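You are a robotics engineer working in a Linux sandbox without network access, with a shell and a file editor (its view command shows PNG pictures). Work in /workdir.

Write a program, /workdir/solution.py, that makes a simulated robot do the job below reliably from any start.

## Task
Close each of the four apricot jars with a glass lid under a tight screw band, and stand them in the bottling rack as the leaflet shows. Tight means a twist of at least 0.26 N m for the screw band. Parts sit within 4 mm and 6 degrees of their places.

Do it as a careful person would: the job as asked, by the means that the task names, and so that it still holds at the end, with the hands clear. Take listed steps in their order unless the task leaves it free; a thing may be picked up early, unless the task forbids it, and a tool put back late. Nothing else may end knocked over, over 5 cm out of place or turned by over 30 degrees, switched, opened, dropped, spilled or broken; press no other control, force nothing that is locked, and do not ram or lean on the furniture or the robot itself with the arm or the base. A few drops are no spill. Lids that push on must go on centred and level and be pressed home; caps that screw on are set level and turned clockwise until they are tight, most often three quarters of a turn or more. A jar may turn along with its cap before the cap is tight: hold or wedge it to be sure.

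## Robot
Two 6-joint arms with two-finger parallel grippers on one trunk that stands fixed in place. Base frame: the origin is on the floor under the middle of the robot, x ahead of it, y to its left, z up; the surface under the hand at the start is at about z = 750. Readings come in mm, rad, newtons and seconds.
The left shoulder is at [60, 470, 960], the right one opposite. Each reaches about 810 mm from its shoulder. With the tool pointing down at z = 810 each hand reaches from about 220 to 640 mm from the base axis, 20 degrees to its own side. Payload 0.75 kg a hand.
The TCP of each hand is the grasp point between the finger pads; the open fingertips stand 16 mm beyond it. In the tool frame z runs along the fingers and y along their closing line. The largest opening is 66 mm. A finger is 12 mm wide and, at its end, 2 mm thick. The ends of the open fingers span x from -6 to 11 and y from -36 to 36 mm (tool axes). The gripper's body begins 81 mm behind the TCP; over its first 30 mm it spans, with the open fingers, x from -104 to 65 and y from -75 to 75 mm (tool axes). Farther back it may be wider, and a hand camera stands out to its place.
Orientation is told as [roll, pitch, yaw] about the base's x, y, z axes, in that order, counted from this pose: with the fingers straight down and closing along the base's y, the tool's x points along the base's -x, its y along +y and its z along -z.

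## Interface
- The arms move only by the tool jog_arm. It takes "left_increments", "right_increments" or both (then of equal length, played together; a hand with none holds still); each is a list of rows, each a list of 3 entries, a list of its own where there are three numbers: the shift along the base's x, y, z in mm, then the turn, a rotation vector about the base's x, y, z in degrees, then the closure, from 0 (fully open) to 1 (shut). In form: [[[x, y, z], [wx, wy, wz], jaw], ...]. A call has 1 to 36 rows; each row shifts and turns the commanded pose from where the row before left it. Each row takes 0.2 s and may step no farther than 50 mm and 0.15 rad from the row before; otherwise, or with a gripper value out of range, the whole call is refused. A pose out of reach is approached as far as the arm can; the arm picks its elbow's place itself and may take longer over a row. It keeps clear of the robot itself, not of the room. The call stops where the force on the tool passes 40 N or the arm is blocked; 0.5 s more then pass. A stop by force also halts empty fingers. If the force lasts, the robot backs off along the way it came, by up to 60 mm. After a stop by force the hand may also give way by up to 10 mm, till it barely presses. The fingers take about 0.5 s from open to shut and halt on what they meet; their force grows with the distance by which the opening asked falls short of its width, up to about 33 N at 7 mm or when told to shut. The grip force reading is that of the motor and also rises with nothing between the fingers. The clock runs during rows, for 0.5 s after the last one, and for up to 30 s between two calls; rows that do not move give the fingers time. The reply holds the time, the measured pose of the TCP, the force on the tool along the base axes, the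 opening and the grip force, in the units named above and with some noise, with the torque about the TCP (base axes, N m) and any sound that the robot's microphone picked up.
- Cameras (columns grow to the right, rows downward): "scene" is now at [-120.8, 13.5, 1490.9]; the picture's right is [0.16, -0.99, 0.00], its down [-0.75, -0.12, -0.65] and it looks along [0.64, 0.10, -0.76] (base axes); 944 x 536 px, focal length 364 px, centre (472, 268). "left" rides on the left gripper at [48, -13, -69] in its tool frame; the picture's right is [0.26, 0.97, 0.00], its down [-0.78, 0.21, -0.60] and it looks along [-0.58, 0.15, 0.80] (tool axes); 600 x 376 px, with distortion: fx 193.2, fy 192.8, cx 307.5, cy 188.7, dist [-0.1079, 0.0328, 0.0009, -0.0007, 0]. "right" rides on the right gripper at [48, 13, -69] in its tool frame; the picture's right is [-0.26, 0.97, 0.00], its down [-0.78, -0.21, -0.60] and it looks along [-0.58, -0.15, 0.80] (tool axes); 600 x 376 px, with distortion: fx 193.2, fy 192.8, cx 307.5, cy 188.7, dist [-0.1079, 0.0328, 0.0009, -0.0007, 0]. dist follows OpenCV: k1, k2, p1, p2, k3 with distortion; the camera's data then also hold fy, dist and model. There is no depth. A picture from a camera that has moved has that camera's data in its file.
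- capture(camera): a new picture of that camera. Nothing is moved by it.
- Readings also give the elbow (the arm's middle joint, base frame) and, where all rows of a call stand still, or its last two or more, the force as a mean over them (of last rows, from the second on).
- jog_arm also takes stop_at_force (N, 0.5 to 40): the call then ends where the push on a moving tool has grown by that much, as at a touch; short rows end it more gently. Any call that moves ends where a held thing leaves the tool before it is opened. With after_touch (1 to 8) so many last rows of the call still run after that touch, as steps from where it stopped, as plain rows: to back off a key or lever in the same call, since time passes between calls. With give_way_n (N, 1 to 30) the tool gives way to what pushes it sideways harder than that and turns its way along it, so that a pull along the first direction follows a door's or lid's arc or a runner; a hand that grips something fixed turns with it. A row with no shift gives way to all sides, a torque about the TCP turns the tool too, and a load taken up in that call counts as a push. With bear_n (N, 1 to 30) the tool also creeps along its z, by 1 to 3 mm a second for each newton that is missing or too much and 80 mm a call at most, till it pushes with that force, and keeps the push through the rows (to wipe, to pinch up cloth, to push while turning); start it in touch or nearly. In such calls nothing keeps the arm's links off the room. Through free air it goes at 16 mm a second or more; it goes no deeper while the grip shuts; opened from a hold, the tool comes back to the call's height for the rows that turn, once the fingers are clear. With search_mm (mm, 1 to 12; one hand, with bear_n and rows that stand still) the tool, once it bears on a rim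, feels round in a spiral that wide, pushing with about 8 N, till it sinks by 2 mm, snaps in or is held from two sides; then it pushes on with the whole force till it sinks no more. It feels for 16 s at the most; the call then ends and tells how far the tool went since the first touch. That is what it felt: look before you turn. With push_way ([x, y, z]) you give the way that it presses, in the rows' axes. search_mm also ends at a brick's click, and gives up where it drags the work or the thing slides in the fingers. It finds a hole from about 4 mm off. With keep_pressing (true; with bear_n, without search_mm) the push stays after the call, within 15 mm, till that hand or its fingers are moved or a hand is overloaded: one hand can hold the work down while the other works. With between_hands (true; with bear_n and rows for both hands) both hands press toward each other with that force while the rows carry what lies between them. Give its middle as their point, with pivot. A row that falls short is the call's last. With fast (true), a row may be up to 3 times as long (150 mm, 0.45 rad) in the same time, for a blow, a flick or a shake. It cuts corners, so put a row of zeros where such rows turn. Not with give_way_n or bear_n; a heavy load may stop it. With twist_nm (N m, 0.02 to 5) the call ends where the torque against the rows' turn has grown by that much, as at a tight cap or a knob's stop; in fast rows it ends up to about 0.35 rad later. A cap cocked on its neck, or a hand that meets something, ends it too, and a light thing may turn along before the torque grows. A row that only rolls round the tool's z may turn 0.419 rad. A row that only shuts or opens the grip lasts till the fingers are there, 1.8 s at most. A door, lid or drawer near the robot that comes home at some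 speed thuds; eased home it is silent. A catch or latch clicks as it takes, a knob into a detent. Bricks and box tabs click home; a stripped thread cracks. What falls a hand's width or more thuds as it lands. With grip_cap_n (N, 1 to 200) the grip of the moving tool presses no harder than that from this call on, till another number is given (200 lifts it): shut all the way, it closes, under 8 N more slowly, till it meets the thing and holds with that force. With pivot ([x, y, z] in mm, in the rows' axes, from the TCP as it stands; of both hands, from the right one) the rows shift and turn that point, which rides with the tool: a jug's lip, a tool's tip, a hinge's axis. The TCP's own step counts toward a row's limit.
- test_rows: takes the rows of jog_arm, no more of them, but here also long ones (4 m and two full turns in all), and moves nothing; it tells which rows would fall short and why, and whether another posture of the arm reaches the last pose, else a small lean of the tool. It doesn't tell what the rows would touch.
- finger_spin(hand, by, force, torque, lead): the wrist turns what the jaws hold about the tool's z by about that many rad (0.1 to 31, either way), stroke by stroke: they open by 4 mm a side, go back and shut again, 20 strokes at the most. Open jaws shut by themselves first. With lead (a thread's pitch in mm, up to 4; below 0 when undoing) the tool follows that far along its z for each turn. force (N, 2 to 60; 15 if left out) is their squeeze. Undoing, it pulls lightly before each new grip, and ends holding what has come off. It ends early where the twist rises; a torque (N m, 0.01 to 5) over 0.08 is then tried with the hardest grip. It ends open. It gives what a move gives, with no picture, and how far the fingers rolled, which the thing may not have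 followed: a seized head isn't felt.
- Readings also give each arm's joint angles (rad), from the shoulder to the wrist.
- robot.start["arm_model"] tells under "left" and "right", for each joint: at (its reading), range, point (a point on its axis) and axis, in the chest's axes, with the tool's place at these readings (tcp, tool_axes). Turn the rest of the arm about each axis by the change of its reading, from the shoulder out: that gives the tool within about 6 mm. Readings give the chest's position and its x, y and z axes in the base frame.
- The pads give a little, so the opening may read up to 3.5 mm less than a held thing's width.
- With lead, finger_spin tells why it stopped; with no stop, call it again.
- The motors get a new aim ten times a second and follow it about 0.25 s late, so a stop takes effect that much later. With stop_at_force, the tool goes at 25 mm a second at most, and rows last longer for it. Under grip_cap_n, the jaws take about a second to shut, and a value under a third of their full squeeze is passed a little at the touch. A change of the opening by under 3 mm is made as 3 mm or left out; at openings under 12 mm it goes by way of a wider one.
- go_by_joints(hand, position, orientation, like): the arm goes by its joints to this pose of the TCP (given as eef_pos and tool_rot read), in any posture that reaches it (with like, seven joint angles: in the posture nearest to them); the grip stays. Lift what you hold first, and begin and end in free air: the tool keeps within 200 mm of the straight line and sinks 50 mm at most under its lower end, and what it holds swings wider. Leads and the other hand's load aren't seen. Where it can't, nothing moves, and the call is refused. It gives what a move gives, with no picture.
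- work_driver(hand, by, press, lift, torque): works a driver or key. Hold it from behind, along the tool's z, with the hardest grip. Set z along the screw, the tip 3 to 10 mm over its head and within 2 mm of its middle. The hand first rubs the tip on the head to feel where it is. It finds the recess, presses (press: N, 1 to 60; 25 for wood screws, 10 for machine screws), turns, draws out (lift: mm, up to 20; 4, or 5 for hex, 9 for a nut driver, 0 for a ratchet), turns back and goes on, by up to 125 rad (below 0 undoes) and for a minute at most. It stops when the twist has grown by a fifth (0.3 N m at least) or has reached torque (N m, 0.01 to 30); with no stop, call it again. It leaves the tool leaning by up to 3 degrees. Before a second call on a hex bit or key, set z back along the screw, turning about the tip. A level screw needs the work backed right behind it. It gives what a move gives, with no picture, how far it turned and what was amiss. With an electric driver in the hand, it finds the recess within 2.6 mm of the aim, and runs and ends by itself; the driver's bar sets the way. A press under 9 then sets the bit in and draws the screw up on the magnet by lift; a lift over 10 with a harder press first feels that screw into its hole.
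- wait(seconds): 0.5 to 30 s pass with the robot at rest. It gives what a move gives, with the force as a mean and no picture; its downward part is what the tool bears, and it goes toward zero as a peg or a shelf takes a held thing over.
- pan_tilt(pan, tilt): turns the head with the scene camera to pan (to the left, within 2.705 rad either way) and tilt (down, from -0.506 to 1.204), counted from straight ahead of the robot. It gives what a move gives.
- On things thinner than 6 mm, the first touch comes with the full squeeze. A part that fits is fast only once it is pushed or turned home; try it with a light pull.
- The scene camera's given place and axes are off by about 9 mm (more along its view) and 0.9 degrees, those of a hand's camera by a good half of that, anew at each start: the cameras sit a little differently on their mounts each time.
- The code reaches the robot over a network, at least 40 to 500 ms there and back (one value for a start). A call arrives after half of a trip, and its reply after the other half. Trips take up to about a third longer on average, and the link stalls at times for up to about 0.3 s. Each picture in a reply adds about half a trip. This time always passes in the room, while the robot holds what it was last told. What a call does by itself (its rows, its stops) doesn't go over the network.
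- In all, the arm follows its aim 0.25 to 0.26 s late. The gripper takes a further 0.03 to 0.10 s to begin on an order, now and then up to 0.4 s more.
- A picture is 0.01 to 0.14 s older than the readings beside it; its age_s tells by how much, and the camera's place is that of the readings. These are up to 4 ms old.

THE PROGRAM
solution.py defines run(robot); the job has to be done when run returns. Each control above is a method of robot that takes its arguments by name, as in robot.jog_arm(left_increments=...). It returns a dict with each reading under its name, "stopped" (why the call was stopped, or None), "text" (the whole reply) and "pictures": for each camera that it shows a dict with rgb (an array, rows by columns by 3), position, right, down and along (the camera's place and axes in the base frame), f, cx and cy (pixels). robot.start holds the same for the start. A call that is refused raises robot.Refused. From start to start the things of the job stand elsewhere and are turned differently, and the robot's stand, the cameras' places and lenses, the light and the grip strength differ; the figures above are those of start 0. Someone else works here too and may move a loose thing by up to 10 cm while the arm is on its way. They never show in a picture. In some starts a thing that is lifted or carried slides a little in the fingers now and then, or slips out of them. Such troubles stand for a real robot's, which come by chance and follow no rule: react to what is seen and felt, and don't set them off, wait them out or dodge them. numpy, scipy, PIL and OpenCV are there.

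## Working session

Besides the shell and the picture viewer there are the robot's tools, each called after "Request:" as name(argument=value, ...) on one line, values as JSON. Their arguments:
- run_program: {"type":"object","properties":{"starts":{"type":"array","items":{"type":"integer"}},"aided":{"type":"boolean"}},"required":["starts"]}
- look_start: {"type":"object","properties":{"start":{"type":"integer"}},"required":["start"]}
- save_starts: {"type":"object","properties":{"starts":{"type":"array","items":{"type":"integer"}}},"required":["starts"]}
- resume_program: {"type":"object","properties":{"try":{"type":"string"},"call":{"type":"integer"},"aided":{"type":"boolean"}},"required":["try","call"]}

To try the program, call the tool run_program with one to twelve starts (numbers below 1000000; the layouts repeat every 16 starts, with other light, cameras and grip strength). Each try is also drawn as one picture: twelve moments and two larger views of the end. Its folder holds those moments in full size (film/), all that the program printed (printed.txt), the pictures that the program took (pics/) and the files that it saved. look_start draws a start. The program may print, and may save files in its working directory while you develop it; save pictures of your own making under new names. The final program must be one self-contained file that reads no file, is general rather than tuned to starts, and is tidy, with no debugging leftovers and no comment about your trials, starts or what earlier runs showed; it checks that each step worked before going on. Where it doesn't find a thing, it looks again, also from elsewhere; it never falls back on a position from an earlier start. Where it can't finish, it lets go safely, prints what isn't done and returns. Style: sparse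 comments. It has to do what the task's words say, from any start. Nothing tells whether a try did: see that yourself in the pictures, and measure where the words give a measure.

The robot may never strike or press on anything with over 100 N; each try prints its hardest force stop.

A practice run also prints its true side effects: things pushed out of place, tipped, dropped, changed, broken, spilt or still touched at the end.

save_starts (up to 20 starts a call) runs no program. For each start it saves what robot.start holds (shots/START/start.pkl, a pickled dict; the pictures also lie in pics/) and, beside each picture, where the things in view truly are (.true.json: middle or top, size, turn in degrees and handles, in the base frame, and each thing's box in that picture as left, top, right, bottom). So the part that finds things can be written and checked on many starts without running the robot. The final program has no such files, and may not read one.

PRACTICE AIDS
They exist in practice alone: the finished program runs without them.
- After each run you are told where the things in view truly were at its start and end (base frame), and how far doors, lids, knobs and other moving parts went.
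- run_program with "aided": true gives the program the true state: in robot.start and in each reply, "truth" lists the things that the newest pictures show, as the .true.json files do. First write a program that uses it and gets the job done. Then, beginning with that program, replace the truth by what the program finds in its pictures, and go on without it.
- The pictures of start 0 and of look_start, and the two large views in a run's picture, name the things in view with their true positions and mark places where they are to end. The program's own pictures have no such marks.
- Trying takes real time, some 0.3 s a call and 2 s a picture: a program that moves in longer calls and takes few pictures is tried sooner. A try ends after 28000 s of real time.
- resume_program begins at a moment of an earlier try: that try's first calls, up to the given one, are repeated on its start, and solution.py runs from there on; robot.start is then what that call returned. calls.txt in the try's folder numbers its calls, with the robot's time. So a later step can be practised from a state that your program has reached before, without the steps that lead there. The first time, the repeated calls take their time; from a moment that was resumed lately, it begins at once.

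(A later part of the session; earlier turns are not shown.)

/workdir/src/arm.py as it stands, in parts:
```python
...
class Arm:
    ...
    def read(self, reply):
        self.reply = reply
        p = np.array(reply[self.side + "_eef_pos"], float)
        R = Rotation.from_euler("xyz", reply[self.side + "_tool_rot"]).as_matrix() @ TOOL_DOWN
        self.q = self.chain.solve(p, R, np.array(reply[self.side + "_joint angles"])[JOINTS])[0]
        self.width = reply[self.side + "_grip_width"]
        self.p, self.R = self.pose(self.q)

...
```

```bash
cd /workdir; cat src/plan.py
```

```text
FINGER_BALLS = [(13.5, 1, 3.5, 2.5), (8, 2, 3.5, 3.5), (0, 4, 3.5, 5), (-11, 7, 4, 7), (-26, 11, 5, 11), (-45, 17, 6, 17),
                (-68, 14, 6, 20)]
BODY_BALLS = [(x, y, -96, 22) for x in (-18, 18) for y in (-58, -28, 0, 28, 58)] + [
    (50, -10, -82, 21), (50, 10, -82, 21), (52, 0, -105, 20), (-80, 0, -113, 32), (0, 0, -140, 44), (0, 0, -195, 44)]
WRIST, REACH = 199.7, 596
STATION = np.array([320, 0, TABLE + 42])


def hand_balls(opening, held=None):
    """Balls (x, y, z, radius) in the tool's frame that enclose a hand and what it holds."""
    balls = BODY_BALLS + [(a * x, b * (opening / 2 + y), z, r) for z, y, x, r in FINGER_BALLS for a in (-1, 1) for b in (-1, 1)]
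    if held:
        (radius, low), (_, high) = held.bounds()
        rings = np.vstack([circle(radius, h, 10)[:, 0] for h in np.linspace(low, high, 3)])
        balls = balls + [(*point, 1) for point in rings @ held.R.T + held.p]
    return np.array(balls, float)


def box_gap(points, middle, R, half):
    beyond = np.abs((points - middle) @ R) - half
    return np.linalg.norm(np.maximum(beyond, 0), axis=-1) + np.minimum(beyond.max(-1), 0)


class Room:
    """What the hands have to keep clear of."""

    def __init__(self, board, rack):
        self.board, self.rack = board, rack
        self.parts, self.cloth, self.span = [], np.zeros((0, 3)), (-900, 900)
        self.whim = 0.0

    def ground_gap(self, points):
        board = box_gap(points, self.board.p - 6 * UP, self.board.R, [150, 370, 6])
        own_stand = box_gap(points, np.array([0, 0, 633]), LEVEL, [195, 600, 203])
        return np.minimum(np.minimum(board, own_stand), points[..., 2] - TABLE)

    def thing_gap(self, points, radii, spare):
        gap = np.minimum(box_gap(points, self.rack.p, self.rack.R, [84, 84, 33]),
                         box_gap(points, self.rack.p, self.rack.R, [40, 96, 45]))
        behind_board = (points - self.board.p) @ self.board.R @ [0.9, 0, -0.42] - 170
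        gap = np.minimum(gap, np.maximum(-behind_board, TABLE + 60 - points[..., 2]))
        low, high = points.reshape(-1, 3).min(0) - 110, points.reshape(-1, 3).max(0) + 110
        for part in self.parts:
            if part not in spare and (low < part.p).all() and (part.p < high).all():
                offset = points - part.p
                along = offset @ part.axis
                across = np.sqrt(np.maximum((offset ** 2).sum(-1) - along ** 2, 0)) - part.kind.radius
                along = np.maximum(along - part.kind.top, -along - part.kind.half)
                gap = np.minimum(gap, np.hypot(np.maximum(across, 0), np.maximum(along, 0)) + np.minimum(np.maximum(across, along), 0))
        if not len(self.cloth):
            return gap - radii
        soft = cKDTree(self.cloth).query(points, distance_upper_bound=90)[0] - 8 - radii
        return np.minimum(gap - radii, np.maximum(soft, 4 + 0.1 * soft))

    def gaps(self, p, R, balls, spare=()):
        """For poses of a hand: its distances from the ground and from things."""
        points = p[:, None] + balls[:, :3] @ R.transpose(0, 2, 1)
        return (self.ground_gap(points) - balls[:, 3]).min(1), self.thing_gap(points, balls[:, 3], spare).min(1)

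    def clearance(self, arm, p, R):
        return np.min(self.gaps(p[None], R[None], hand_balls(arm.width, arm.held)))

    def cup(self, i):
        return self.rack.p + self.rack.R @ [*CUPS[i], 46]

    def level_at(self, p):
        return BOARD if over_board(self.board, p)[0] > 0 else TABLE


class Pose:
    """A planned pose of a tool, and the way by which it is approached and left."""

    def __init__(self, arm, p, R, way, depth, cost):
        self.arm, self.p, self.R, self.way, self.depth, self.cost = arm, p, R, way, depth, cost


def ways_out(R):
    """Directions between straight up and straight back in which the fingers slide off what they straddle."""
    way = UP - R[:, :, 2]
    return unit(way - R[:, :, 1] * (way * R[:, :, 1]).sum(1, keepdims=True))


def wrist_bend(*postures):
    """How far the wrist stays from straight, where the arm can't follow a line."""
    bends = np.array(postures)[:, 4]
    return max(bends.min(), -bends.max())


def best_pose(room, arm, p, R, way, cost, opening, spare, depth=8, reach=REACH):
    """The best of many tool poses that is clear and within reach, or None. The fingers straddle a part by depth."""
    away, back = p - arm.chain.shoulder, depth + 42
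    ahead, radial = unit((R[:, :, 2] - R[:, :, 0]) * [1, 1, 0]), unit(away * [1, 1, 0])
    stretch = np.maximum(*(np.linalg.norm(away + s * way - WRIST * R[:, :, 2], axis=1) for s in (0, back)))
    cost = (cost + 0.3 * (1 - (ahead * radial).sum(1)) + 1.5 * np.abs(cross(radial, R[:, :, 2])[:, 2])
            + ramp(stretch, 570, REACH) * 0.4 + room.whim * CHANCE.random(len(p)))
    kept = np.flatnonzero((stretch < reach) & (R[:, 2, 2] < 0.05) & (cost < 9))
    if not len(kept):
        return None
    p, R, way, cost, balls = p[kept], R[kept], way[kept], cost[kept], hand_balls(opening)
    ground, things = np.min([room.gaps(p + s * way, R, balls, spare) for s in (0, back / 2, back)], 0)
    cost = cost + 2.5 * ramp(things, 22, 2) ** 2 + 2 * ramp(things, 4, 2)
    best = None
    for i in np.argsort(cost):
        if best and best.cost <= cost[i]:
            break
        q = arm.posture(p[i], R[i]) if ground[i] > 1 and things[i] > 2 else None
        if q is not None:
            out, found = arm.solve(p[i] + back * way[i], R[i], q)
            travel = np.minimum(q - arm.chain.low, arm.chain.high - q).min()
            if found and np.abs(out - q).max() < 0.7 and travel > 0.04 and wrist_bend(q, out) > 0.17:
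                awkward = 3 * ramp(travel, 0.1, 0.04) + ramp(wrist_bend(q, out), 0.35, 0.17)
                best = cheapest([best, Pose(arm, p[i], R[i], way[i], depth, cost[i] + awkward)])
    return best


def grip_poses(part, pads, tips, spin, pitch):
    """Tool poses that take a part, the fingers closing square to its axis and leaning from it by pitch."""
    R = part.R @ Rotation.from_euler("ZY", np.c_[spin, -pitch]).as_matrix() @ TOOL_DOWN
    beyond = np.clip(16 - (pads - tips - 6 * np.abs(np.sin(pitch))) / np.cos(pitch), 2, 14)
    forward = 2.5 * np.cos(pitch) + 4 * np.sin(pitch) * ramp(beyond, 8, 14)
    return part.p + pads * part.axis - beyond[:, None] * R[:, :, 2] + forward[:, None] * cross(R[:, :, 1], part.axis), R


def in_frame(part, p, R):
    return part.carried_to(-p @ R, R.T)


def plan_placing(room, arm, held, place, spare, reach=REACH):
    """The best tool pose at which a part, given in the tool's frame, stands upright at a place, or None."""
    R = Rotation.from_euler("Z", np.arange(0, 360, 6)[:, None], degrees=True).as_matrix() @ held.R.T
    return best_pose(room, arm, place - R @ held.p, R, np.tile(UP, (len(R), 1)), 0, held.kind.opening, spare, 8, reach)


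def plan_grasp(room, arms, part, place, spare):
    """The best grasp after which a part can be stood upright at a place, or None."""
    kind, best = part.kind, None
    pitches = np.radians(np.arange(-88, 89, 8) if part.tilt > 55 else np.arange(-40, 73, 8))
    spin, which = (a.ravel() for a in np.meshgrid(np.radians(np.arange(0, 360, 10)), np.arange(len(pitches))))
    under = [other for other in spare if np.linalg.norm((other.p - part.p)[:2]) < 30]
    for (pads, tips, penalty), arm in itertools.product(kind.grips, arms):
        if np.linalg.norm(part.p - arm.chain.shoulder) > REACH + WRIST + 20 or best and best.cost < penalty:
            continue
        costs = penalty + 0.4 * pitches ** 2 + 0.2 * np.abs(pitches)
        for i, (p, R) in enumerate(zip(*grip_poses(part, pads, tips, 0 * pitches, pitches))):
            placing = plan_placing(room, arm, in_frame(part, p, R), place, [part, *spare], REACH - 12)
            costs[i] += placing.cost if placing else np.inf
        p, R = grip_poses(part, pads, tips, spin, pitches[which])
        lean = np.arccos(np.clip(-R[:, 2, 2], -1, 1))
        cost = costs[which] + lean ** 2 + 0.4 * lean
        depth = kind.radius + 14 if part.tilt > 55 else kind.top - tips
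        best = cheapest([best, best_pose(room, arm, p, R, ways_out(R), cost, kind.opening, [part, *under], depth)])
    return best


def cheapest(plans):
    return min(filter(None, plans), key=lambda plan: plan.cost, default=None)


def plan_screwing(room, arms, jar, spare):
    """A pose in which one hand holds a jar from the side while the other turns its band from above, or None."""
    R = Rotation.from_euler("ZY", [(yaw, -77) for yaw in range(0, 360, 6)], degrees=True).as_matrix() @ TOOL_DOWN
    return cheapest(best_pose(room, holder, jar + 11 * UP - 5 * R[:, :, 2], R, -R[:, :, 2], 0, 66, spare)
                    for holder, turner in (arms, arms[::-1])
                    if np.linalg.norm(jar + (52 + WRIST) * UP - turner.chain.shoulder) < REACH - 25)


def free_places(room, kind, near, spare):
    """Level places with room around them for a part, the best first, each with a cost."""
    places = []
    for p in plan_grid([360, 0], 80, 400, 20, 0).reshape(-1, 3):
        p[2] = room.level_at(p) + kind.half
        free = room.thing_gap(np.array([p - (kind.half - 12) * UP]), 0, spare)[0]
        if abs(over_board(room.board, p)[0]) > 40 and free > 45:
            places.append((np.hypot(p[0] - near[0], (p[1] - near[1]) / 2) / 80 + 2 * ramp(free, 90, 45), p))
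    return sorted(places, key=lambda place: place[0])


def choose_station(room, arms, spare):
    """A place for a jar where both hands can work on it, or None."""
    best = np.inf, None
    for cost, p in free_places(room, OPEN, STATION, spare):
        hold = plan_screwing(room, arms, p, spare) if cost < best[0] and abs(p[1]) < 130 else None
        if hold and cost + hold.cost < best[0]:
            best = cost + hold.cost, p
    return best[1]


def choose_rest(room, arm, held):
    """A place out of the way where a hand can set down what it holds."""
    places = free_places(room, held.kind, [340, 200 * arm.sign], [])[:25]
    return next((p for _, p in places if plan_placing(room, arm, held, p, [])), None)


def most_urgent(room, arms, kind, place, spare):
    """The part of a kind to fetch next: one that is easy now and would be hard behind a full rack."""
    later = Room(room.board, room.rack)
    later.cloth, later.parts = room.cloth, [Part(CLOSED, room.cup(i)) for i in range(4)]
    choices = []
    for part in room.parts:
        now = part.kind is kind and plan_grasp(room, arms, part, place, spare)
        if now:
            then = plan_grasp(later, arms, part, place, spare)
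            choices.append((1.1 * now.cost - (then.cost if then else 9) + 2 * ramp(part.score, 1.0, 0.6), part))
    return min(choices, key=lambda choice: choice[0], default=(0, None))[1]


def joint_path(route):
    return np.vstack([np.linspace(a, b, int(np.abs(b - a).max() / 0.04) + 3) for a, b in zip(route, route[1:])])


def detours(room, arm, goal):
    """Ways to bend a route, as a cost and a change of its midway posture. A load goes round things rather than over."""
    middle = (arm.q + goal) / 2
    p, R = arm.pose(middle)
    sideways, bends = unit(cross(arm.pose(goal)[0] - arm.p, UP)), []
    for aside in (0, 45, -45, 90, -90, 140, -140, 190, -190) if arm.held and arm.held.kind is not CLOSED else ():
        q, found = arm.solve(p + aside * sideways, R, middle) if aside else (middle, True)
        if not aside or found and np.abs(q - middle).max() < 0.9 and arm.strain(q) < 9.7:
            track = np.array([arm.held.carried_to(*arm.pose(x)).p for x in joint_path([arm.q, q, goal])]) * [1, 1, 0]
            exposed = sum(room.thing_gap(track + z * UP, 25, ()) < 5 for z in (BOARD, BOARD + 55)) + 2 * (track[:, 0] < 270)
            bends.append((np.linalg.norm(np.diff(track, axis=0), axis=1) @ (0.5 + 1.5 * exposed[1:]) + 20 * bool(aside), q - middle))
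    bends = bends[:1] + sorted(bends[1:], key=lambda bend: bend[0])[:2] or [(0, 0 * middle)]
    return [(cost + 500 * arch, bend - [0, arch, 0, 0, 0, 0]) for cost, bend in bends for arch in (0, 0.15, 0.35)]


def plan_travel(room, arm, p, R):
    """A clear way to a pose: how far to rise, joint waypoints across, and how far to come down. None if there is none."""
    balls, goal = hand_balls(arm.width, arm.held), arm.posture(p, R)
    if goal is None:
        return None
    other_balls = np.array(BODY_BALLS, float)
    in_the_way = arm.partner.p + other_balls[:, :3] @ arm.partner.R.T

    def shortfall(route):
        places, axes = map(np.array, zip(*map(arm.pose, joint_path(route))))
        points = places[:, None] + balls[:, :3] @ axes.transpose(0, 2, 1)
        apart = np.linalg.norm(points[:, :, None] - in_the_way, axis=-1) - balls[:, 3:] - other_balls[:, 3]
        gaps = np.minimum(np.minimum(*room.gaps(places, axes, balls)), apart.min((1, 2)))
        wanted = np.minimum(*(gaps[end] + 0.25 * np.linalg.norm(places - places[end], axis=1) for end in (0, -1)))
        if gaps.min() < min(gaps[0], gaps[-1], 4) - 1.5:
            return np.inf
        return (np.minimum(wanted, 30) - gaps).max() + np.maximum(12 - gaps[[0, -1]], 0).sum() / 2

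    def above(q, p, R):
        raised = [(lift, *arm.solve(p + lift * UP, R, q)) for lift in (35, 70, 110, 160)]
        return [(0, q)] + [(lift, high) for lift, high, found in raised if found and wrist_bend(q, high) > 0.1]

    best = np.inf, None
    ways = itertools.product(above(arm.q, arm.p, arm.R), above(goal, p, R), detours(room, arm, goal))
    choices = [(rise + fall + cost, rise, fall, [first, *[(first + last) / 2 + bend] * int(bend.any()), last])
               for (rise, first), (fall, last), (cost, bend) in ways]
    for effort, rise, fall, route in sorted(choices, key=lambda choice: choice[0]):
        if effort >= best[0]:
            break
        short = shortfall(route)
        if short < 16 and effort + 40 * max(short - 2, 0) < best[0]:
            best = effort + 40 * max(short - 2, 0), (rise, route[1:], fall)
    return best[1]
```

```bash
cd /workdir; sed -n 1,300p src/job.py
```

```text
class Trouble(Exception):
    """A step did not work out."""


def require(condition, trouble):
    if not condition:
        raise Trouble(trouble)


STOPPED = "the arm was stopped"
STAGES = [OPEN, LIDDED, BANDED, CLOSED]
MOST_STEPS = 44
TIGHT = 0.38
STROKE = np.radians(84)


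class Job:
    def __init__(self, robot):
        self.robot = robot
        self.arms = left, right = Arm(robot, "left"), Arm(robot, "right")
        left.partner, right.partner = right, left
        self.room = self.eye = self.jar = self.askew = None
        self.racked, self.rechecked = set(), set()
        self.doubt = self.done = False

    def travel(self, arm, p, R):
        for _ in range(4):
            plan = plan_travel(self.room, arm, p, R)
            require(plan, "no clear way for the %s arm" % arm.side)
            rise, route, fall = plan
            top = arm.p + rise * UP
            require(not rise or arm.move(top, rest=1), STOPPED)
            if arm.p[2] > top[2] - 8:
                break
        else:
            raise Trouble("the %s arm could not rise" % arm.side)
        for goal in route:
            require(arm.swing(goal), STOPPED)
        require(not fall or arm.move(p, R), STOPPED)

    def park(self, arm):
        p = arm.chain.shoulder + [250, 120 * arm.sign, 40]
        if np.linalg.norm(arm.p - p) < 40:
            return
        if self.room:
            self.travel(arm, p, arm.facing(p))
        else:
            require(arm.swing(arm.posture(p, arm.facing(p))), STOPPED)

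    def scene_view(self):
        time.sleep(0.25)
        view = View(self.robot.capture(camera="scene")["pictures"]["scene"])
        if self.eye:
            view.p, view.R = self.eye
            view.balance(board_colour(view, self.room.board))
        return view

    def find_fixtures(self):
        for pan, tilt in ((0, 0.85), (0.25, 0.75), (-0.25, 0.75), (0, 0.95)):
            self.robot.pan_tilt(pan=pan, tilt=tilt)
            view = self.scene_view()
            board, board_share = find_board(view)
            rack, rack_share = find_rack(view, board)
            if min(board_share, rack_share) > 0.45:
                self.room, self.eye = Room(board, rack), (view.p, view.R)
                self.room.span = table_span(view, board)
                return
        raise Trouble("the board and the rack were not found")

    def calibration_views(self, arm):
        """Pictures of the board and the rack from varied postures of one arm."""
        board, rack, side = self.room.board, self.room.rack.p, arm.sign
        corner, far, near = (board.p + board.R @ [x, y * side, 0] for x, y in ((-110, 300), (100, 300), (-150, 60)))
        views = []
        for target, tilt, spin, z in ((corner, 0, 0, 925), (far, 20, 0, 915), (corner, 15, -70, 930), (rack, 25, -70, 930),
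                                      (near, 0, -130, 925), (rack, 0, 0, 1010), (rack, 30, 0, 915), (rack, 25, 70, 930),
                                      (near, 0, 135, 920), (rack, 48, 20, 915), (rack, 65, 0, 915)):
            R = arm.facing(target, tilt, spin * side)
            ray, eye = R @ [-0.28, 0.07 * side, 0.96], R @ arm.mount[0]
            p = target - eye + ray * max((z - target[2] + eye[2]) / ray[2], -330) * [1, 1, 0]
            p[2] = z
            inward = unit((arm.chain.shoulder - p) * [1, 1, 0])
            p = next((p + s * inward for s in range(0, 400, 20) if arm.posture(p + s * inward, R) is not None), None)
            if p is not None and self.room.clearance(arm, p, R) > 20 and plan_travel(self.room, arm, p, R):
                self.travel(arm, p, R)
                views.append(arm.look())
        self.park(arm)
        return views

    def prepare(self):
        self.room = self.eye = None
        for arm in self.arms:
            self.park(arm)
        self.find_fixtures()
        self.survey()
        fixtures = [self.room.board, self.room.rack]
        views = [view for arm in self.arms for view in self.calibration_views(arm)]
        require(np.median(calibrate(self.arms, views, fixtures)) > 0.4, "the arms could not be calibrated")
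        for arm in self.arms:
            arm.read(arm.reply)
        view = self.scene_view()
        sight(view, fixtures, 12, 1, (12, 8, 6, 4, 3, 2.5), 10)
        self.eye = view.p, view.R

    def in_rack(self):
        return [Part(CLOSED, self.room.cup(i)) for i in self.racked]

    def check_rack(self, view):
        """Follows the rack if someone has moved it."""
        mask, rack = view.clear.copy(), self.room.rack
        for jar in self.in_rack():
            jar.hide(view)
        share = settle(view, Fixture(rack_shape, rack.p, rack.R), 2, 1, (3, 2.5))
        if share < 0.35:
            view.clear = mask.copy()
            found, better = find_rack(view, self.room.board)
            if better > share + 0.1 and np.linalg.norm(found.p - rack.p) > 6:
                self.room.rack = found
        view.clear = mask

    def survey(self):
        """Finds everything anew, with both arms out of the way."""
        for arm in self.arms:
            self.park(arm)
        room, view = self.room, self.scene_view()
        grid = plan_grid([room.board.p[0] - 40, room.board.p[1]], 320, 640, 4, BOARD)
        keep_to_table(view, room.board, room.span)
        room.cloth = find_cloth(view, grid)
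        self.check_rack(view)
        for cup in sorted(self.racked - self.rechecked):
            if not self.jar and Part(CLOSED, room.cup(cup)).cover().likeness(view) < 0.15:
                self.racked.remove(cup)
                self.rechecked.add(cup)
                self.jar, self.doubt = Part(CLOSED, room.cup(cup)), True
        room.parts = self.in_rack()
        for jar in room.parts:
            jar.hide(view)
        if self.jar:
            here = best_fit(view, [self.jar], 6)
            if here.score < 0.6 or np.linalg.norm(here.p - self.jar.p) > 10:
                found = find_parts(view, self.jar.kind, room.board, grid, 1, 0.8) if self.jar.kind.cover else []
                self.jar, self.doubt = found[0] if found else self.jar, True
        for part in filter(None, (self.jar, self.askew)):
            room.parts.append(part)
            part.hide(view)
        stage = STAGES.index(self.jar.kind) if self.jar else -1
        missing = {kind: 4 - len(self.racked) - (stage >= used) for kind, used in ((OPEN, 0), (BAND, 2), (LID, 1))}
        for least_score in (1.0, 0.6):
            for kind in missing:
                found = find_parts(view, kind, room.board, grid, missing[kind], least_score)
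                missing[kind] -= len(found)
                room.parts += found

    def search(self, kind):
        """Goes over the table with the hands' cameras. Gives each part of a kind that is new."""
        room = self.room
        for arm in self.arms:
            for x, y, spin in ((330, 100, 0), (500, 150, 0), (450, 400, -50), (400, 450, 30), (260, 200, -70)):
                p = np.array([x, y * arm.sign, 950.0])
                R = arm.facing(p, 10, spin * arm.sign)
                if not plan_travel(room, arm, p, R):
                    continue
                self.travel(arm, p, R)
                view = arm.look()
                keep_to_table(view, room.board, room.span)
                for part in room.parts:
                    part.hide(view)
                for part in find_parts(view, kind, room.board, plan_grid(p, 260, 260, 4, BOARD), 2, 0.9):
                    if part.p[0] < room.board.p[0] + 260:
                        yield part
            self.park(arm)

    def choose(self, kind, place, spare):
        """The next part of a kind to fetch, or None. Where the head sees none, the hands look for one."""
        if not any(part.kind is kind and part not in spare for part in self.room.parts):
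            self.room.parts += itertools.islice(self.search(kind), 1)
        return most_urgent(self.room, self.arms, kind, place, spare)

    def inspect(self, arm, part):
        """Looks at a resting part with a hand's camera and corrects its pose. Gives how far it was off, in mm."""
        view = arm.look()
        if arm.held:
            self.measure_hold(arm, view).hide(view)
        found = best_fit(view, [part], 7)
        if found.score < 1.2:
            grid = plan_grid(part.p, 111, 111, 3, self.room.level_at(part.p))
            mask = view.clear.copy()
            keep_to_table(view, self.room.board, self.room.span)
            for neighbour in self.room.parts:
                if neighbour is not part and neighbour.kind.tone == part.kind.tone:
                    neighbour.hide(view)
            found = max([found] + find_parts(view, part.kind, self.room.board, grid, 1, 0.6), key=lambda guess: guess.score)
            view.clear = mask
        found = best_fit(view, [found], 2)
        require(found.score > 0.7, "the %s is not where it was" % part.kind.name)
        change = np.linalg.norm((found.p - part.p) * [1, 1, 0.5]) + 30 * np.linalg.norm(found.axis - part.axis)
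        part.p, part.axis, part.score = found.p, found.axis, found.score
        return change

    def check_hold(self, arm):
        require(arm.width > arm.held.kind.widths[0], "the %s slipped out" % arm.held.kind.name)

    def measure_hold(self, arm, view):
        """Finds how the held part sits in the fingers, where it may slide and pivot. Gives it in the base frame."""
        self.check_hold(arm)
        part = arm.held.carried_to(arm.p, arm.R)
        pads = min((arm.point([0, 0, 8]) - part.p) @ part.axis, part.kind.top - 3)

        def fit(guess, slide, degrees, blur, doubt):
            about_pads = np.kron(np.eye(2), arm.R.T) @ carried(pads * guess.axis)
            play = np.array([slide, 0.5, slide, 0.3, np.radians(degrees) * LEVER, 0.3])
            found = guess.fitted(view, about_pads.T @ np.diag(play ** -2) @ about_pads, blur)
            found.score -= doubt
            return found

        guesses = [fit(part, 0.25, 0.1, 2, 0), fit(part, 3, 0.1, 6, 0.06)]
        if part.kind in STAGES:
            guesses += [fit(Part(part.kind, part.p - slide * part.axis, part.axis), 4, 3, 6, 0.2) for slide in (12, 24)]
        for angle in np.radians(np.arange(-30, 31, 10)):
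            guess = fit(part.pivoted(pads, arm.R[:, 1], angle), 2, 6, 4, 0.12)
            guess.score -= 0.4 * np.linalg.norm(guess.axis - part.axis)
            if (view.p - guess.p) @ guess.axis > 0 or part.kind in STAGES:
                guesses.append(guess)
        found = max(guesses, key=lambda guess: guess.score)
        if found.score > 0.7:
            arm.held, part = in_frame(found, arm.p, arm.R), found
        return part

    def approach(self, part, place, spare):
        """Brings a hand just over a part, looking twice. Gives the grasp."""
        kind = part.kind
        for _ in range(4):
            grasp = plan_grasp(self.room, self.arms, part, place, spare)
            require(grasp, "the %s is out of reach" % kind.name)
            arm, planned = grasp.arm, Part(kind, part.p, part.axis)
            self.park(arm.partner)
            if abs(arm.width - kind.opening) > 2:
                arm.grip(kind.opening)
            self.travel(arm, grasp.p + (grasp.depth + 42) * grasp.way, grasp.R)
            if self.inspect(arm, part) > 9:
                continue
            swivel = turn(cross(planned.axis, part.axis))
            offset, R = swivel @ (grasp.p - planned.p), swivel @ grasp.R
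            require(arm.close_in(part.p + offset, R, grasp.way, [grasp.depth + 14]), STOPPED)
            if self.inspect(arm, part) < 5:
                grasp.p, grasp.R = part.p + offset, R
                return grasp
            arm.move(arm.p + 30 * grasp.way)
        raise Trouble("the %s keeps moving" % kind.name)

    def pick(self, part, place, spare=()):
        """Takes a part so that it can be stood at a place. Gives the arm that holds it."""
        kind, grasp = part.kind, self.approach(part, place, spare)
        arm = grasp.arm
        require(arm.close_in(grasp.p, grasp.R, grasp.way, np.linspace(grasp.depth + 4, 0, 3 + (grasp.depth > 30))), STOPPED)
        require(np.linalg.norm(arm.p - grasp.p) < 6, "the fingers did not get round the %s" % kind.name)
        for _ in range(3):
            if arm.grip(0) < kind.widths[1] or kind is not LID:
                break
            arm.grip(kind.opening)
            arm.move(arm.p + 2.5 * part.axis, rest=2)
        require(kind.widths[0] < arm.width < kind.widths[1], "the fingers missed the %s" % kind.name)
        arm.held = in_frame(part, arm.p, arm.R)
        arm.held.p[1] = 0
        self.room.parts.remove(part)
        self.lift(arm)
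        self.measure_hold(arm, arm.look())
        return arm

    def way_in(self, arm, part, strength):
        """A free level move toward the shoulder, if need be, that eases its load to about this strength."""
        needed = 48 * (arm.strain(arm.q) - strength) * (part.kind in STAGES)
        inward = unit((arm.chain.shoulder - part.p) * [1, 1, 0])
        for share, angle in itertools.product((1, 0.8, 0.6, 0.4), np.radians([0, 20, -20, 40, -40, 55, -55])):
            way = turn(UP * angle) @ inward * share * needed / np.cos(angle)
            if needed > 0 and self.room.thing_gap(part.p - 30 * UP + np.outer([0.5, 0.75, 1], way), 29, ()).min() > 8:
                return way
        return np.zeros(3)

    def lift(self, arm):
        """The shoulder can't raise a jar at full stretch, so that is drawn nearer on its way up."""
        start = arm.p[2]
        for strength, height in ((10.3, 35), (9.7, 43), (9.3, 43)):
            way = self.way_in(arm, arm.held.carried_to(arm.p, arm.R), strength)
            if way.any() or arm.p[2] < start + 12:
                require(arm.move([*(arm.p + way)[:2], start + height], step=12 if way.any() else 20, rest=1), STOPPED)
            if strength < 10 and arm.p[2] > start + 12:
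                return
        raise Trouble("the %s could not be lifted" % arm.held.kind.name)

    def carry(self, arm, place, spare=()):
        """Brings the held part near a place, to where the hand's camera sees past it onto that place."""
        kind = arm.held.kind
        placing = plan_placing(self.room, arm, arm.held, place, spare)
        require(placing, "the %s can't be set down there" % kind.name)
        views = [(placing.p + height * UP, placing.R) for height in (56, 46)]
        if kind in (LID, BAND):
            lean = np.arccos(-placing.R[2, 2])
```

```bash
cd /workdir; sed -n 301,600p src/job.py
```

```text
            axes = [placing.R @ turn([0, -max(np.radians(tilt) - lean, 0), 0]) for tilt in (20, 30, 10, 40)]
            views = [(place - R @ [38, 0, 68], R) for R in axes]
        for p, R in views:
            if plan_travel(self.room, arm, p, R):
                return self.travel(arm, p, R)
        raise Trouble("no clear way for the %s" % kind.name)

    def lower(self, arm, place, stages):
        """Brings the held part upright and in line at these heights over a place. Gives how far it is off at the last."""
        R = axes_along(arm.R @ arm.held.axis).T @ arm.R
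        require(arm.posture(place - R @ arm.held.p, R) is not None, "the %s has turned in the fingers" % arm.held.kind.name)
        require(arm.close_in(place, R, UP, stages, arm.held.p), STOPPED)
        self.check_hold(arm)
        return arm.point(arm.held.p) - place - stages[-1] * UP

    def seat(self, arm, place, stages, play, rim):
        """Lowers the held part into a seat; where it lands on the rim, tries round about. Gives whether it went in."""
        heights = []
        ring = [place] + [place + play * turn(UP * angle)[0] for angle in np.radians([0, 180, 60, 240, 120, 300])]
        for spot in ring:
            heights.append(self.lower(arm, spot, stages[-2:] if heights else stages)[2])
            if heights[-1] < max(rim, heights[0] - 4):
                return True
            arm.lag[2] = 0
        return self.lower(arm, ring[np.argmin(heights)], stages[-2:])[2] < rim + 1.5

    def let_go(self, arm):
        part, arm.held = arm.held, None
        depth = part.kind.top + (part.p - [0, 0, 16]) @ part.axis if part else 40
        arm.grip(min(66, part.kind.opening + 6) if part else 66)
        way = ways_out(arm.R[None])[0]
        any(arm.move(arm.p + (depth + clear) * way, step=20) for clear in (32, 10))

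    def stand(self, arm, place):
        """Stands the held part on a level place."""
        self.carry(arm, place)
        self.measure_hold(arm, arm.look())
        miss = self.lower(arm, place, (20, 6, -2))
        require(miss[2] < 12, "the %s did not come down" % arm.held.kind.name)

    def shift(self, parts, near):
        """Moves one of some parts to a free place near a point."""
        for part in parts:
            for _, place in free_places(self.room, part.kind, near(part), [])[:30:3]:
                if plan_grasp(self.room, self.arms, part, place, []):
                    arm = self.pick(part, place)
                    self.stand(arm, place)
                    return self.let_go(arm)
        raise Trouble("a part is out of reach")

    def bring_nearer(self, kind):
        parts = [part for part in self.room.parts if part.kind is kind and part is not self.jar]
        require(parts, "no %s was found" % kind.name)
        self.shift(parts, lambda part: [340, 120 * np.sign(part.p[1])])

    def make_room(self):
        parts = [part for part in self.room.parts if part.kind is not CLOSED and np.linalg.norm(part.p - STATION) < 200]
        require(parts, "there is no free place to work")
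        parts.sort(key=lambda part: np.linalg.norm(part.p - STATION))
        self.shift(parts, lambda part: [340, 320 * np.sign(part.p[1])])

    def fetch_jar(self):
        station = choose_station(self.room, self.arms, [self.jar])
        if station is None:
            return self.make_room()
        jar = self.jar or self.choose(OPEN, station, [])
        if not jar:
            return self.bring_nearer(OPEN)
        arm = self.pick(jar, station)
        self.jar = Part(jar.kind, station)
        self.stand(arm, station)
        self.let_go(arm)
        self.room.parts.append(self.jar)
        self.inspect(arm, self.jar)

    def put_on(self, kind):
        """Sets a lid or a band on the jar, or sets it on anew if it lies askew."""
        jar = self.jar
        part = self.askew or self.choose(kind, jar.p + 46 * UP, [jar])
        if not part:
            return self.bring_nearer(kind)
        arm = self.pick(part, jar.p + 46 * UP, [jar])
        self.askew = None
        for _ in range(3):
            self.carry(arm, jar.p + 46 * UP, [jar])
            if self.inspect(arm, jar) < 15:
                break
        stages, rim = ((36, 20, 10, -1), 5.5) if kind is LID else ((38, 24, 15, -1), 7)
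        require(self.seat(arm, jar.p + 46 * UP, stages, 2.2, rim), "the %s does not go on" % kind.name)
        self.let_go(arm)
        require(self.check_cover(arm, kind), "the %s did not stay on" % kind.name)

    def find_cover(self, arm, kind, height):
        view, cover = arm.look(), Part(kind, self.jar.p + height * UP)
        return max((cover.fitted(view, freedom(5, 3, 6), blur) for blur in (3, 8)), key=lambda guess: guess.score)

    def check_cover(self, arm, kind):
        """Gives whether a lid or a band is on the jar, and notes whether it sits right."""
        cover = self.find_cover(arm, kind, 46)
        if cover.score < 0.8:
            return False
        offset = cover.p - self.jar.p
        seated = np.hypot(*offset[:2]) < 3.5 and offset[2] < 52 and cover.tilt < 8
        self.askew = None if seated else cover
        self.jar.kind = STAGES[(kind is BAND) + int(seated)]
        return True

    def review(self):
        """Looks closely at the jar in work, to tell where it is and how far it has got."""
        jar, self.doubt, self.askew = self.jar, False, None
        views = [(arm, arm.facing(jar.p, tilt)) for tilt in (0, 20, 40, 60) for arm in self.arms]
        for arm, R in views:
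            p = jar.p + 50 * UP - R @ [0, 0, 60]
            if plan_travel(self.room, arm, p, R):
                self.travel(arm, p, R)
                break
        else:
            return
        for jar.kind in (CLOSED if jar.kind is CLOSED else BANDED, LIDDED, OPEN):
            with contextlib.suppress(Trouble):
                self.inspect(arm, jar)
                if jar.kind is CLOSED:
                    return self.note_if_racked()
                if jar.kind is OPEN or self.check_cover(arm, jar.kind.cover):
                    return
        self.jar = None

    def centre_on_band(self, arm):
        band = self.find_cover(arm, BAND, 44)
        require(band.score > 0.45 and np.linalg.norm(band.p - self.jar.cover().p) < 15, "the jar is not where it was")
        self.jar.p = np.r_[band.p[:2], self.jar.p[2]]

    def hold_jar(self, hold):
        jar, holder, offset = self.jar, hold.arm, hold.p - self.jar.p
        holder.grip(66)
        self.travel(holder, hold.p + 60 * hold.way + 10 * UP, hold.R)
        self.centre_on_band(holder)
        require(holder.close_in(jar.p + offset, hold.R, hold.way, (44, 24, 8, 0)), STOPPED)
        require(holder.grip(0) > 52, "the fingers missed the jar")

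    def is_tight(self, arm):
        """Tries the band with a steady twist, read both from the wrist's torque and from how far the wrist lags."""
        for degrees in (3, 4.5, 6):
            arm.roll(arm.q[5] - arm.sign * np.radians(degrees), rest=3)
            if min(arm.reply[arm.side + "_wrist_torque"][2], 9 * abs(arm.aim[5] - arm.q[5])) > TIGHT:
                return True
        return False

    def screw(self, arm, toward_holder):
        """Turns the band till it is tight, in strokes that keep the hand's wide sides away from the other hand."""
        R = np.array([toward_holder, cross(toward_holder, UP), -UP]).T
        arm.grip(66)
        self.travel(arm, self.jar.p + 100 * UP, R)
        self.centre_on_band(arm)
        p = self.jar.p + 55 * UP
        require(arm.close_in(p, R, UP, (22, 10, 0)), STOPPED)
        middle = arm.q[5]
        for _ in range(12):
            require(arm.roll(middle + arm.sign * STROKE / 2), STOPPED)
            if np.linalg.norm(arm.p - p) > 2:
                require(arm.close_in(p, turn(cross(arm.R[:, 2], -UP)) @ arm.R, UP, [0]), STOPPED)
            require(52 < arm.grip(0) < 59, "the fingers missed the band")
            if not arm.roll(middle - arm.sign * STROKE / 2, twist_nm=0.4) and self.is_tight(arm):
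                return
            arm.grip(66)
        raise Trouble("the band does not get tight")

    def tighten(self):
        jar = self.jar
        hold = plan_screwing(self.room, self.arms, jar.p, [jar])
        holder, turner = hold.arm, hold.arm.partner
        try:
            self.hold_jar(hold)
            self.screw(turner, unit(hold.way * [1, 1, 0]))
        finally:
            turner.grip(66)
            turner.move(turner.p + 48 * UP, step=20)
            holder.grip(66)
            holder.move(holder.p + 55 * hold.way, step=20)
        band = self.find_cover(turner, BAND, 40)
        require(band.score > 0.8 and band.tilt < 8, "the band is not on straight")
        jar.kind, jar.p = CLOSED, np.r_[band.p[:2], jar.p[2]]
        self.park(turner)

    def note_if_racked(self):
        for cup in range(4):
            if self.jar and self.jar.tilt < 5 and np.linalg.norm(self.jar.p - self.room.cup(cup)) < 9:
                self.racked.add(cup)
                self.jar = None

    def rack_jar(self):
        room, jar = self.room, self.jar
        cup = min(set(range(4)) - self.racked)
        arm = self.pick(jar, room.cup(cup))
        self.carry(arm, room.cup(cup))
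        view = arm.look()
        self.measure_hold(arm, view).hide(view)
        for other in self.in_rack():
            other.hide(view)
        rack = Fixture(rack_shape, room.rack.p, room.rack.R)
        if settle(view, rack, 3, 1, (8, 6, 4, 3, 2.5)) > 0.2:
            room.rack = rack
        else:
            require(match(view, rack_shape, rack.p, rack.R, 2.5)[3].sum() < 60, "the rack is not where it was")
        require(self.seat(arm, room.cup(cup), (48, 40, 34, 16), 3.5, 7), "the jar did not go into its cup")
        self.lower(arm, room.cup(cup), [-1])
        jar.p = room.cup(cup)
        self.let_go(arm)
        room.parts.append(jar)
        band = self.find_cover(arm, BAND, 40)
        require(band.score > 0.7 and np.linalg.norm(band.p - jar.cover().p) < 9, "the jar does not stand in its cup")
        self.note_if_racked()

    def step(self):
        """Looks at the table and does what is due next."""
        self.survey()
        if self.jar and self.doubt:
            self.review()
            self.survey()
        jar, self.doubt = self.jar, False
        if len(self.racked) == 4:
            self.done = True
        elif self.askew:
            self.put_on(self.askew.kind)
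        elif jar and jar.kind is CLOSED and jar.tilt < 5:
            self.rack_jar()
        elif not jar or jar.tilt > 5 or not plan_screwing(self.room, self.arms, jar.p, [jar]):
            self.fetch_jar()
        elif jar.kind is BANDED:
            self.tighten()
        else:
            self.put_on(LID if jar.kind is OPEN else BAND)

    def put_down(self, arm):
        """Stands the held part on a free place, or failing that lowers it where it is."""
        kind = arm.held.kind
        for _ in range(3):
            with contextlib.suppress(Trouble, self.robot.Refused):
                part = self.measure_hold(arm, arm.look()) if arm.width > kind.widths[0] else None
                if part and part.p[2] - kind.half > self.room.level_at(part.p) + 8:
                    arm.move(arm.p + 25 * UP, step=12)
                    place = choose_rest(self.room, arm, arm.held)
                    require(place is not None, "there is no free place")
                    self.stand(arm, place)
                break
            self.room.whim += 0.4
        else:
            any(arm.move([*arm.p[:2], BOARD + height], stop_at_force=12) or arm.reply["stopped"] for height in (16, 50, 90))
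        if self.jar and kind is self.jar.kind:
            self.jar = Part(kind, arm.point(arm.held.p))
            self.jar.p[2] = self.room.level_at(self.jar.p) + kind.half

    def hands_off(self):
        """Lets go of everything safely and clears the table."""
        self.arms[0].order(self.robot.wait, seconds=0.5)
        for arm in sorted(self.arms, key=lambda arm: -arm.p[2]):
            if arm.held:
                self.put_down(arm)
            if arm.held or arm.p[2] < 900:
                self.let_go(arm)
        for arm in self.arms:
            for _ in range(3):
                try:
                    self.park(arm)
                    break
                except Trouble:
                    inward = unit((arm.chain.shoulder - arm.p) * [1, 1, 0])
                    if not any(arm.move(arm.p + 40 * UP + back * inward) for back in (10, 40)):
                        arm.follow([arm.q - [0, 0.1, 0, 0, 0, 0]])

    def work(self):
        ready, reason, in_a_row = False, "the work took too many steps", 0
        for _ in range(MOST_STEPS):
            try:
                if not ready:
                    self.prepare()
                    ready = True
                self.room.whim = 0.25 * min(in_a_row, 5)
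                self.step()
                in_a_row = 0
            except (Trouble, self.robot.Refused) as trouble:
                reason, in_a_row, self.doubt = trouble, in_a_row + 1, True
                self.hands_off()
            if self.done or in_a_row == 7:
                break
        self.hands_off()
        if len(self.racked) < 4:
            print("Not done: %d of the 4 jars are not closed and in the rack, because %s." % (4 - len(self.racked), reason))


def run(robot):
    Job(robot).work()
```

```bash
cd /workdir; cp -r src old/src_g; ./build.sh final; awk 'length>120 {print FILENAME":"FNR": "length}' src/arm.py src/vision.py src/calib.py src/parts.py src/plan.py src/job.py; python3 - <<'E'
import ast,re
s=open('solution.py').read()
t=ast.parse(s)
names=set()
for n in ast.walk(t):
    if isinstance(n,(ast.FunctionDef,ast.ClassDef)): names.add(n.name)
for n in t.body:
    if isinstance(n,ast.Assign):
        for x in ast.walk(n):
            if isinstance(x,ast.Name) and isinstance(x.ctx,ast.Store): names.add(x.id)
for n in sorted(names):
    if len(re.findall(r'\b'+n+r'\b',s))<2: print('unused',n)
E
cat ed.py; cat src/dev.py
```

```text
src/arm.py:65: 121
src/vision.py:25: 133
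src/parts.py:98: 123
src/parts.py:245: 130
src/parts.py:280: 121
src/plan.py:3: 122
src/plan.py:13: 128
src/plan.py:51: 135
src/plan.py:222: 124
src/plan.py:223: 133
src/plan.py:229: 122
src/job.py:77: 123
src/job.py:194: 124
src/job.py:257: 124
src/job.py:309: 122
src/job.py:311: 124
src/job.py:548: 124
src/job.py:588: 124
unused run
A,V,C,P,L,J,D=['/workdir/src/%s.py'%n for n in ('arm','vision','calib','parts','plan','job','dev')]
def sub(f,a,b,n=1):
    s=open(f).read(); assert s.count(a)>=1,(f,a); assert n==0 or s.count(a)==1,('many',a); open(f,'w').write(s.replace(a,b))
def between(f,a,b,new):
    "replaces from the start of a up to (not including) b; b=None: to the end"
    s=open(f).read(); assert s.count(a)==1,(f,a,s.count(a)); i=s.index(a); j=len(s) if b is None else s.index(b,i+1); open(f,'w').write(s[:i]+new+s[j:])


import pickle, traceback
np.set_printoptions(suppress=True, precision=1, linewidth=220)
LOG = open('log.txt', 'w'); FITS = []; DEV = dict(truth=[], all=[], clock=0, n=0, job=None, B=None)
def say(*a): print('%4d' % DEV['clock'], '#%d' % DEV['n'], *a, file=LOG, flush=True)
class Spy:
    def __init__(s, robot): s.r = robot; s.start = robot.start; s.Refused = robot.Refused
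    def __getattr__(s, name):
        def call(**k):
            try: o = getattr(s.r, name)(**k)
            except s.Refused as e: say('   refused', name, str(e)[:150]); raise
            DEV['n'] += 1; DEV['clock'] = o.get('clock', DEV['clock'])
            if o.get('truth'): DEV['truth'] = o['truth']
            x = [l[:160] for l in o.get('text', '').split('\n') if l and not l.startswith(('clock', 'left_', 'right_', 'chest', 'head', 'left joints', 'right joints'))]
            if name != 'capture' and (o.get('stopped') or any('sound' in l or 'hear' in l or 'out of reach' in l for l in x)): say('   reply', name, str(o.get('stopped'))[:90], [l for l in x if 'sound' in l or 'hear' in l or 'out of reach' in l])
            return o
        return call
def truth_near(kind, p):
    job = DEV['job']; word = {'glass lid': 'lid', 'screw band': 'band'}.get(kind.name, 'jar')
    l = [t for t in DEV['truth'] if t['name'].endswith(word)]
    if not l or DEV['B'] is None or not job.room: return ''
    b = job.room.board; P = [b.p + b.R @ (np.array(t['centre']) - DEV['B']) for t in l]; i = np.argmin([np.linalg.norm(x - p) for x in P])
    return '%s err %s T%d y%d' % (word, p - P[i], l[i]['tilt'], l[i]['yaw'])
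def pdesc(p): return '%s %s T%.0f s%.2f %s' % (p.kind.name, p.p, p.tilt, p.score, truth_near(p.kind, p.p))
def wrap(cls, name, before=None, after=None):
    f = getattr(cls, name)
    def g(*a, **k):
        m = before(*a, **k) if before else None
        try: r = f(*a, **k)
        except Trouble as e:
            if not hasattr(e, 'told'): e.told = 1; say('!! TROUBLE in', name, e)
            raise
        if after: after(r, m, *a, **k)
        return r
    setattr(cls, name, g)
def keep(tag, arm, part):
    v = DEV['view']; FITS.append(dict(tag=tag, n=DEV['n'], side=arm.side, pic=DEV['pic'], p=v.p, R=v.R, white=v.white, clear=np.packbits(v.clear), kind=part.kind.name, pp=part.p, axis=part.axis, truth=DEV['truth'], tool=(arm.p, arm.R), width=arm.width, board=(DEV['job'].room.board.p, DEV['job'].room.board.R)))
def on_view(r, m, arm, picture): DEV['view'] = r; DEV['pic'] = picture; DEV['clear0'] = r.clear.copy()
wrap(Arm, 'view_of', after=on_view)
_insp = Job.inspect
def _inspect(j, arm, part):
    try: return _insp(j, arm, part)
    except Trouble: keep('failed', arm, part); raise
Job.inspect = _inspect
wrap(Job, 'inspect', after=lambda r, m, j, arm, part: (say('  inspect', arm.side[0], pdesc(part), 'change %.1f' % r), keep('inspect', arm, part)))
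wrap(Job, 'measure_hold', after=lambda r, m, j, arm, view: (say('  hold', arm.side[0], 'w%.1f' % arm.width, arm.held.p, np.degrees(arm.held.axis[:2]), pdesc(r)), keep('hold', arm, r)))
wrap(Job, 'find_cover', after=lambda r, m, j, arm, *a: (say('  cover', arm.side[0], 'off', r.p - j.jar.p, pdesc(r), '|', truth_near(OPEN, j.jar.p)), keep('cover', arm, r)))
def on_survey(r, m, j):
    def one(p):
        t = truth_near(p.kind, p.p); e = [float(x) for x in t[t.find('[') + 1:t.find(']')].split()] if t else [0]; tt = int(t.split(' T')[-1].split()[0]) if t else p.tilt
        return '%s(%d,%d%s)%.1f%s' % (p.kind.name.split()[-1][0] if not p.kind.cover else 'J', *p.p[:2], ',T%d' % p.tilt if p.tilt > 1 else '', p.score, '<BAD e%d T%d>' % (np.linalg.norm(e), tt) if np.linalg.norm(e) > 10 or abs(tt - p.tilt) > 12 else '')
    say('survey', ' '.join(map(one, j.room.parts)), 'DOUBT' * j.doubt, 'racked', ['%.2f/%.2f' % (p.evidence(DEV['scene']), p.cover().likeness(DEV['scene'])) for p in j.in_rack() if DEV['scene'].clear.fill(1) is None])
wrap(Job, 'survey', after=on_survey)
wrap(Job, 'scene_view', after=lambda r, m, j: DEV.update(scene=r))
wrap(Job, 'pick', before=lambda j, part, *a: say('pick', pdesc(part)))
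wrap(Job, 'lower', after=lambda r, m, j, arm, place, *a: say('  lowered', arm.side[0], a[0][-1], 'miss', r, 'lag', arm.lag, 'lean %.0f' % np.degrees(np.arccos(-arm.R[2, 2]))))
wrap(Arm, 'grip', after=lambda r, m, arm, o: o == 0 and say('  grip', arm.side[0], r, arm.p))
wrap(Arm, 'roll', before=lambda arm, d, **k: arm.q[5], after=lambda r, m, arm, d, **k: k and say('  roll %.1f to %.0f lag %.1f' % (np.degrees(arm.q[5] - m), np.degrees(arm.q[5]), np.degrees(arm.aim[5] - arm.q[5])), arm.p, 'Tz', arm.reply[arm.side + '_wrist_torque'][2], truth_near(BAND, DEV['job'].jar.p + 40 * UP), truth_near(OPEN, DEV['job'].jar.p)))
wrap(Job, 'check_cover', after=lambda r, m, j, *a: (not r or j.askew) and say('!! COVER', r, j.askew and 'askew'))
wrap(Job, 'review', before=lambda j: say('review'), after=lambda r, m, j: say('reviewed', j.jar and pdesc(j.jar)))
wrap(Job, 'shift', before=lambda j, *a: say('!! shift'))
_settle = settle
def settle(view, *a):
    r = _settle(view, *a)
    if hasattr(view, 'arm'): say('  rack share %.2f' % r, a[0].p - DEV['job'].room.rack.p)
    return r
wrap(Job, 'prepare', after=lambda r, m, j: say('prepared', [a.trim for a in j.arms], j.room.board.p - DEV['B'] if DEV['B'] is not None else j.room.board.p))
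for _n in ('fetch_jar', 'put_on', 'tighten', 'rack_jar', 'travel', 'step', 'choose', 'put_down', 'approach', 'hold_jar', 'screw', 'carry', 'lift', 'stand', 'bring_nearer', 'make_room'): wrap(Job, _n)
def checkpoint(j):
    r = j.room; f = lambda p: p and (p.kind.name, p.p.tolist(), p.axis.tolist())
    print(repr(dict(n=DEV['n'], trim=[a.trim.tolist() for a in j.arms], aim=[a.aim.tolist() for a in j.arms], white=[a.white.tolist() for a in j.arms], mount=[[m.tolist() for m in a.mount] for a in j.arms], eye=[e.tolist() for e in j.eye], span=[float(x) for x in r.span],
        fx=[(x.p.tolist(), x.R.tolist()) for x in (r.board, r.rack)], jar=f(j.jar), racked=sorted(j.racked), B=None if DEV['B'] is None else DEV['B'].tolist())), file=open('states.txt', 'a'))
wrap(Job, 'step', before=checkpoint)
def restore(j):
    S = STATE; K = {k.name: k for k in (OPEN, LIDDED, BANDED, CLOSED)}; f = lambda x: x and Part(K[x[0]], x[1], x[2]); A = np.array
    for i, a in enumerate(j.arms): a.trim, a.white, a.mount = A(S['trim'][i]), A(S['white'][i]), tuple(map(A, S['mount'][i])); a.read(a.reply); a.aim = np.array(S['aim'][i]) if 'aim' in S else a.q + a.lead(a.q, 0); a.jaw = 1 - a.width / 66 if a.width < 63 else 0.0
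    j.eye = tuple(map(A, S['eye'])); j.room = Room(*[Fixture(s, x[0], A(x[1])) for s, x in zip((board_shape, rack_shape), S['fx'])]); j.room.span = S['span']
    j.jar = f(S['jar']); j.racked = set(S['racked']); DEV['B'] = S['B'] and A(S['B'])
    j.room.parts = [*j.in_rack(), *filter(None, [j.jar])]
_run = run
def run(robot):
    b = [t for t in robot.start.get('truth', []) if 'board' in t['name']]
    if b: DEV['B'] = np.array(b[0]['centre']) + [0, 0, 6.]
    wrap(Job, '__init__', after=lambda r, m, j, *a: DEV.update(job=j))
    spy = Spy(robot)
    if 'STATE' in globals():
        Job.prepare = restore; DEV['n'] = STATE['n']
        spy.start = dict(robot.start, pictures={s: spy.capture(camera=s)['pictures'][s] for s in ('left', 'right')})
    try: _run(spy)
    except Exception as e: say(repr(e), [(f.name, f.lineno) for f in traceback.extract_tb(e.__traceback__) if f.name != 'g']); print('FAILED', repr(e))
    finally: pickle.dump(FITS, open('fits.pkl', 'wb')); pickle.dump(MOVES, open('moves.pkl', 'wb')); say('end')
wrap(Arm, 'line', after=lambda r, m, arm, p, *a: r is None and say('  NO LINE', arm.side, arm.p, p, np.degrees(arm.q)))
VERBOSE = False
def _mv(r, m, arm, p, R=None, *a, **k):
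    if VERBOSE: say('    move', arm.side[0], 'from', m, 'to', np.asarray(p), 'miss', arm.p - p, 'ang %.1f' % (0 if R is None else np.degrees(np.linalg.norm(turn_of(arm.R @ R.T)))), 'q', np.degrees(arm.q), 'F', arm.reply[arm.side + '_wrist_force'], r)
wrap(Arm, 'move', before=lambda arm, *a, **k: arm.p, after=_mv)
wrap(Arm, 'swing', after=lambda r, m, arm, goal, *a: VERBOSE and say('    swing', arm.side[0], arm.p, 'miss', arm.p - arm.pose(goal)[0], 'q', np.degrees(arm.q), r))
wrap(Job, 'hands_off', before=lambda j: say('hands off'))
MOVES = []
def _rd(r, m, arm, reply):
    if hasattr(arm, 'aim'): MOVES.append(dict(side=arm.side, t=reply['clock'], n=DEV['n'], aim=arm.aim.copy(), q=arm.q.copy(), raw=np.array(reply[arm.side + '_joint angles'])[JOINTS], load=arm.held.kind.mass if arm.held else 0, w=arm.width, stopped=bool(reply.get('stopped')), F=reply[arm.side + '_wrist_force'], T=reply[arm.side + '_wrist_torque'], tag=DEV.get('tag')))
wrap(Arm, 'read', after=_rd)
wrap(Arm, 'close_in', after=lambda r, m, arm, target, R, way, stages, tip=(0, 0, 0): not arm.held and stages[-1] == 0 and say('  closed in', arm.side[0], 'miss', arm.p - target, 'lag', arm.lag, 'lean %.0f' % np.degrees(np.arccos(-arm.R[2, 2]))))
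```

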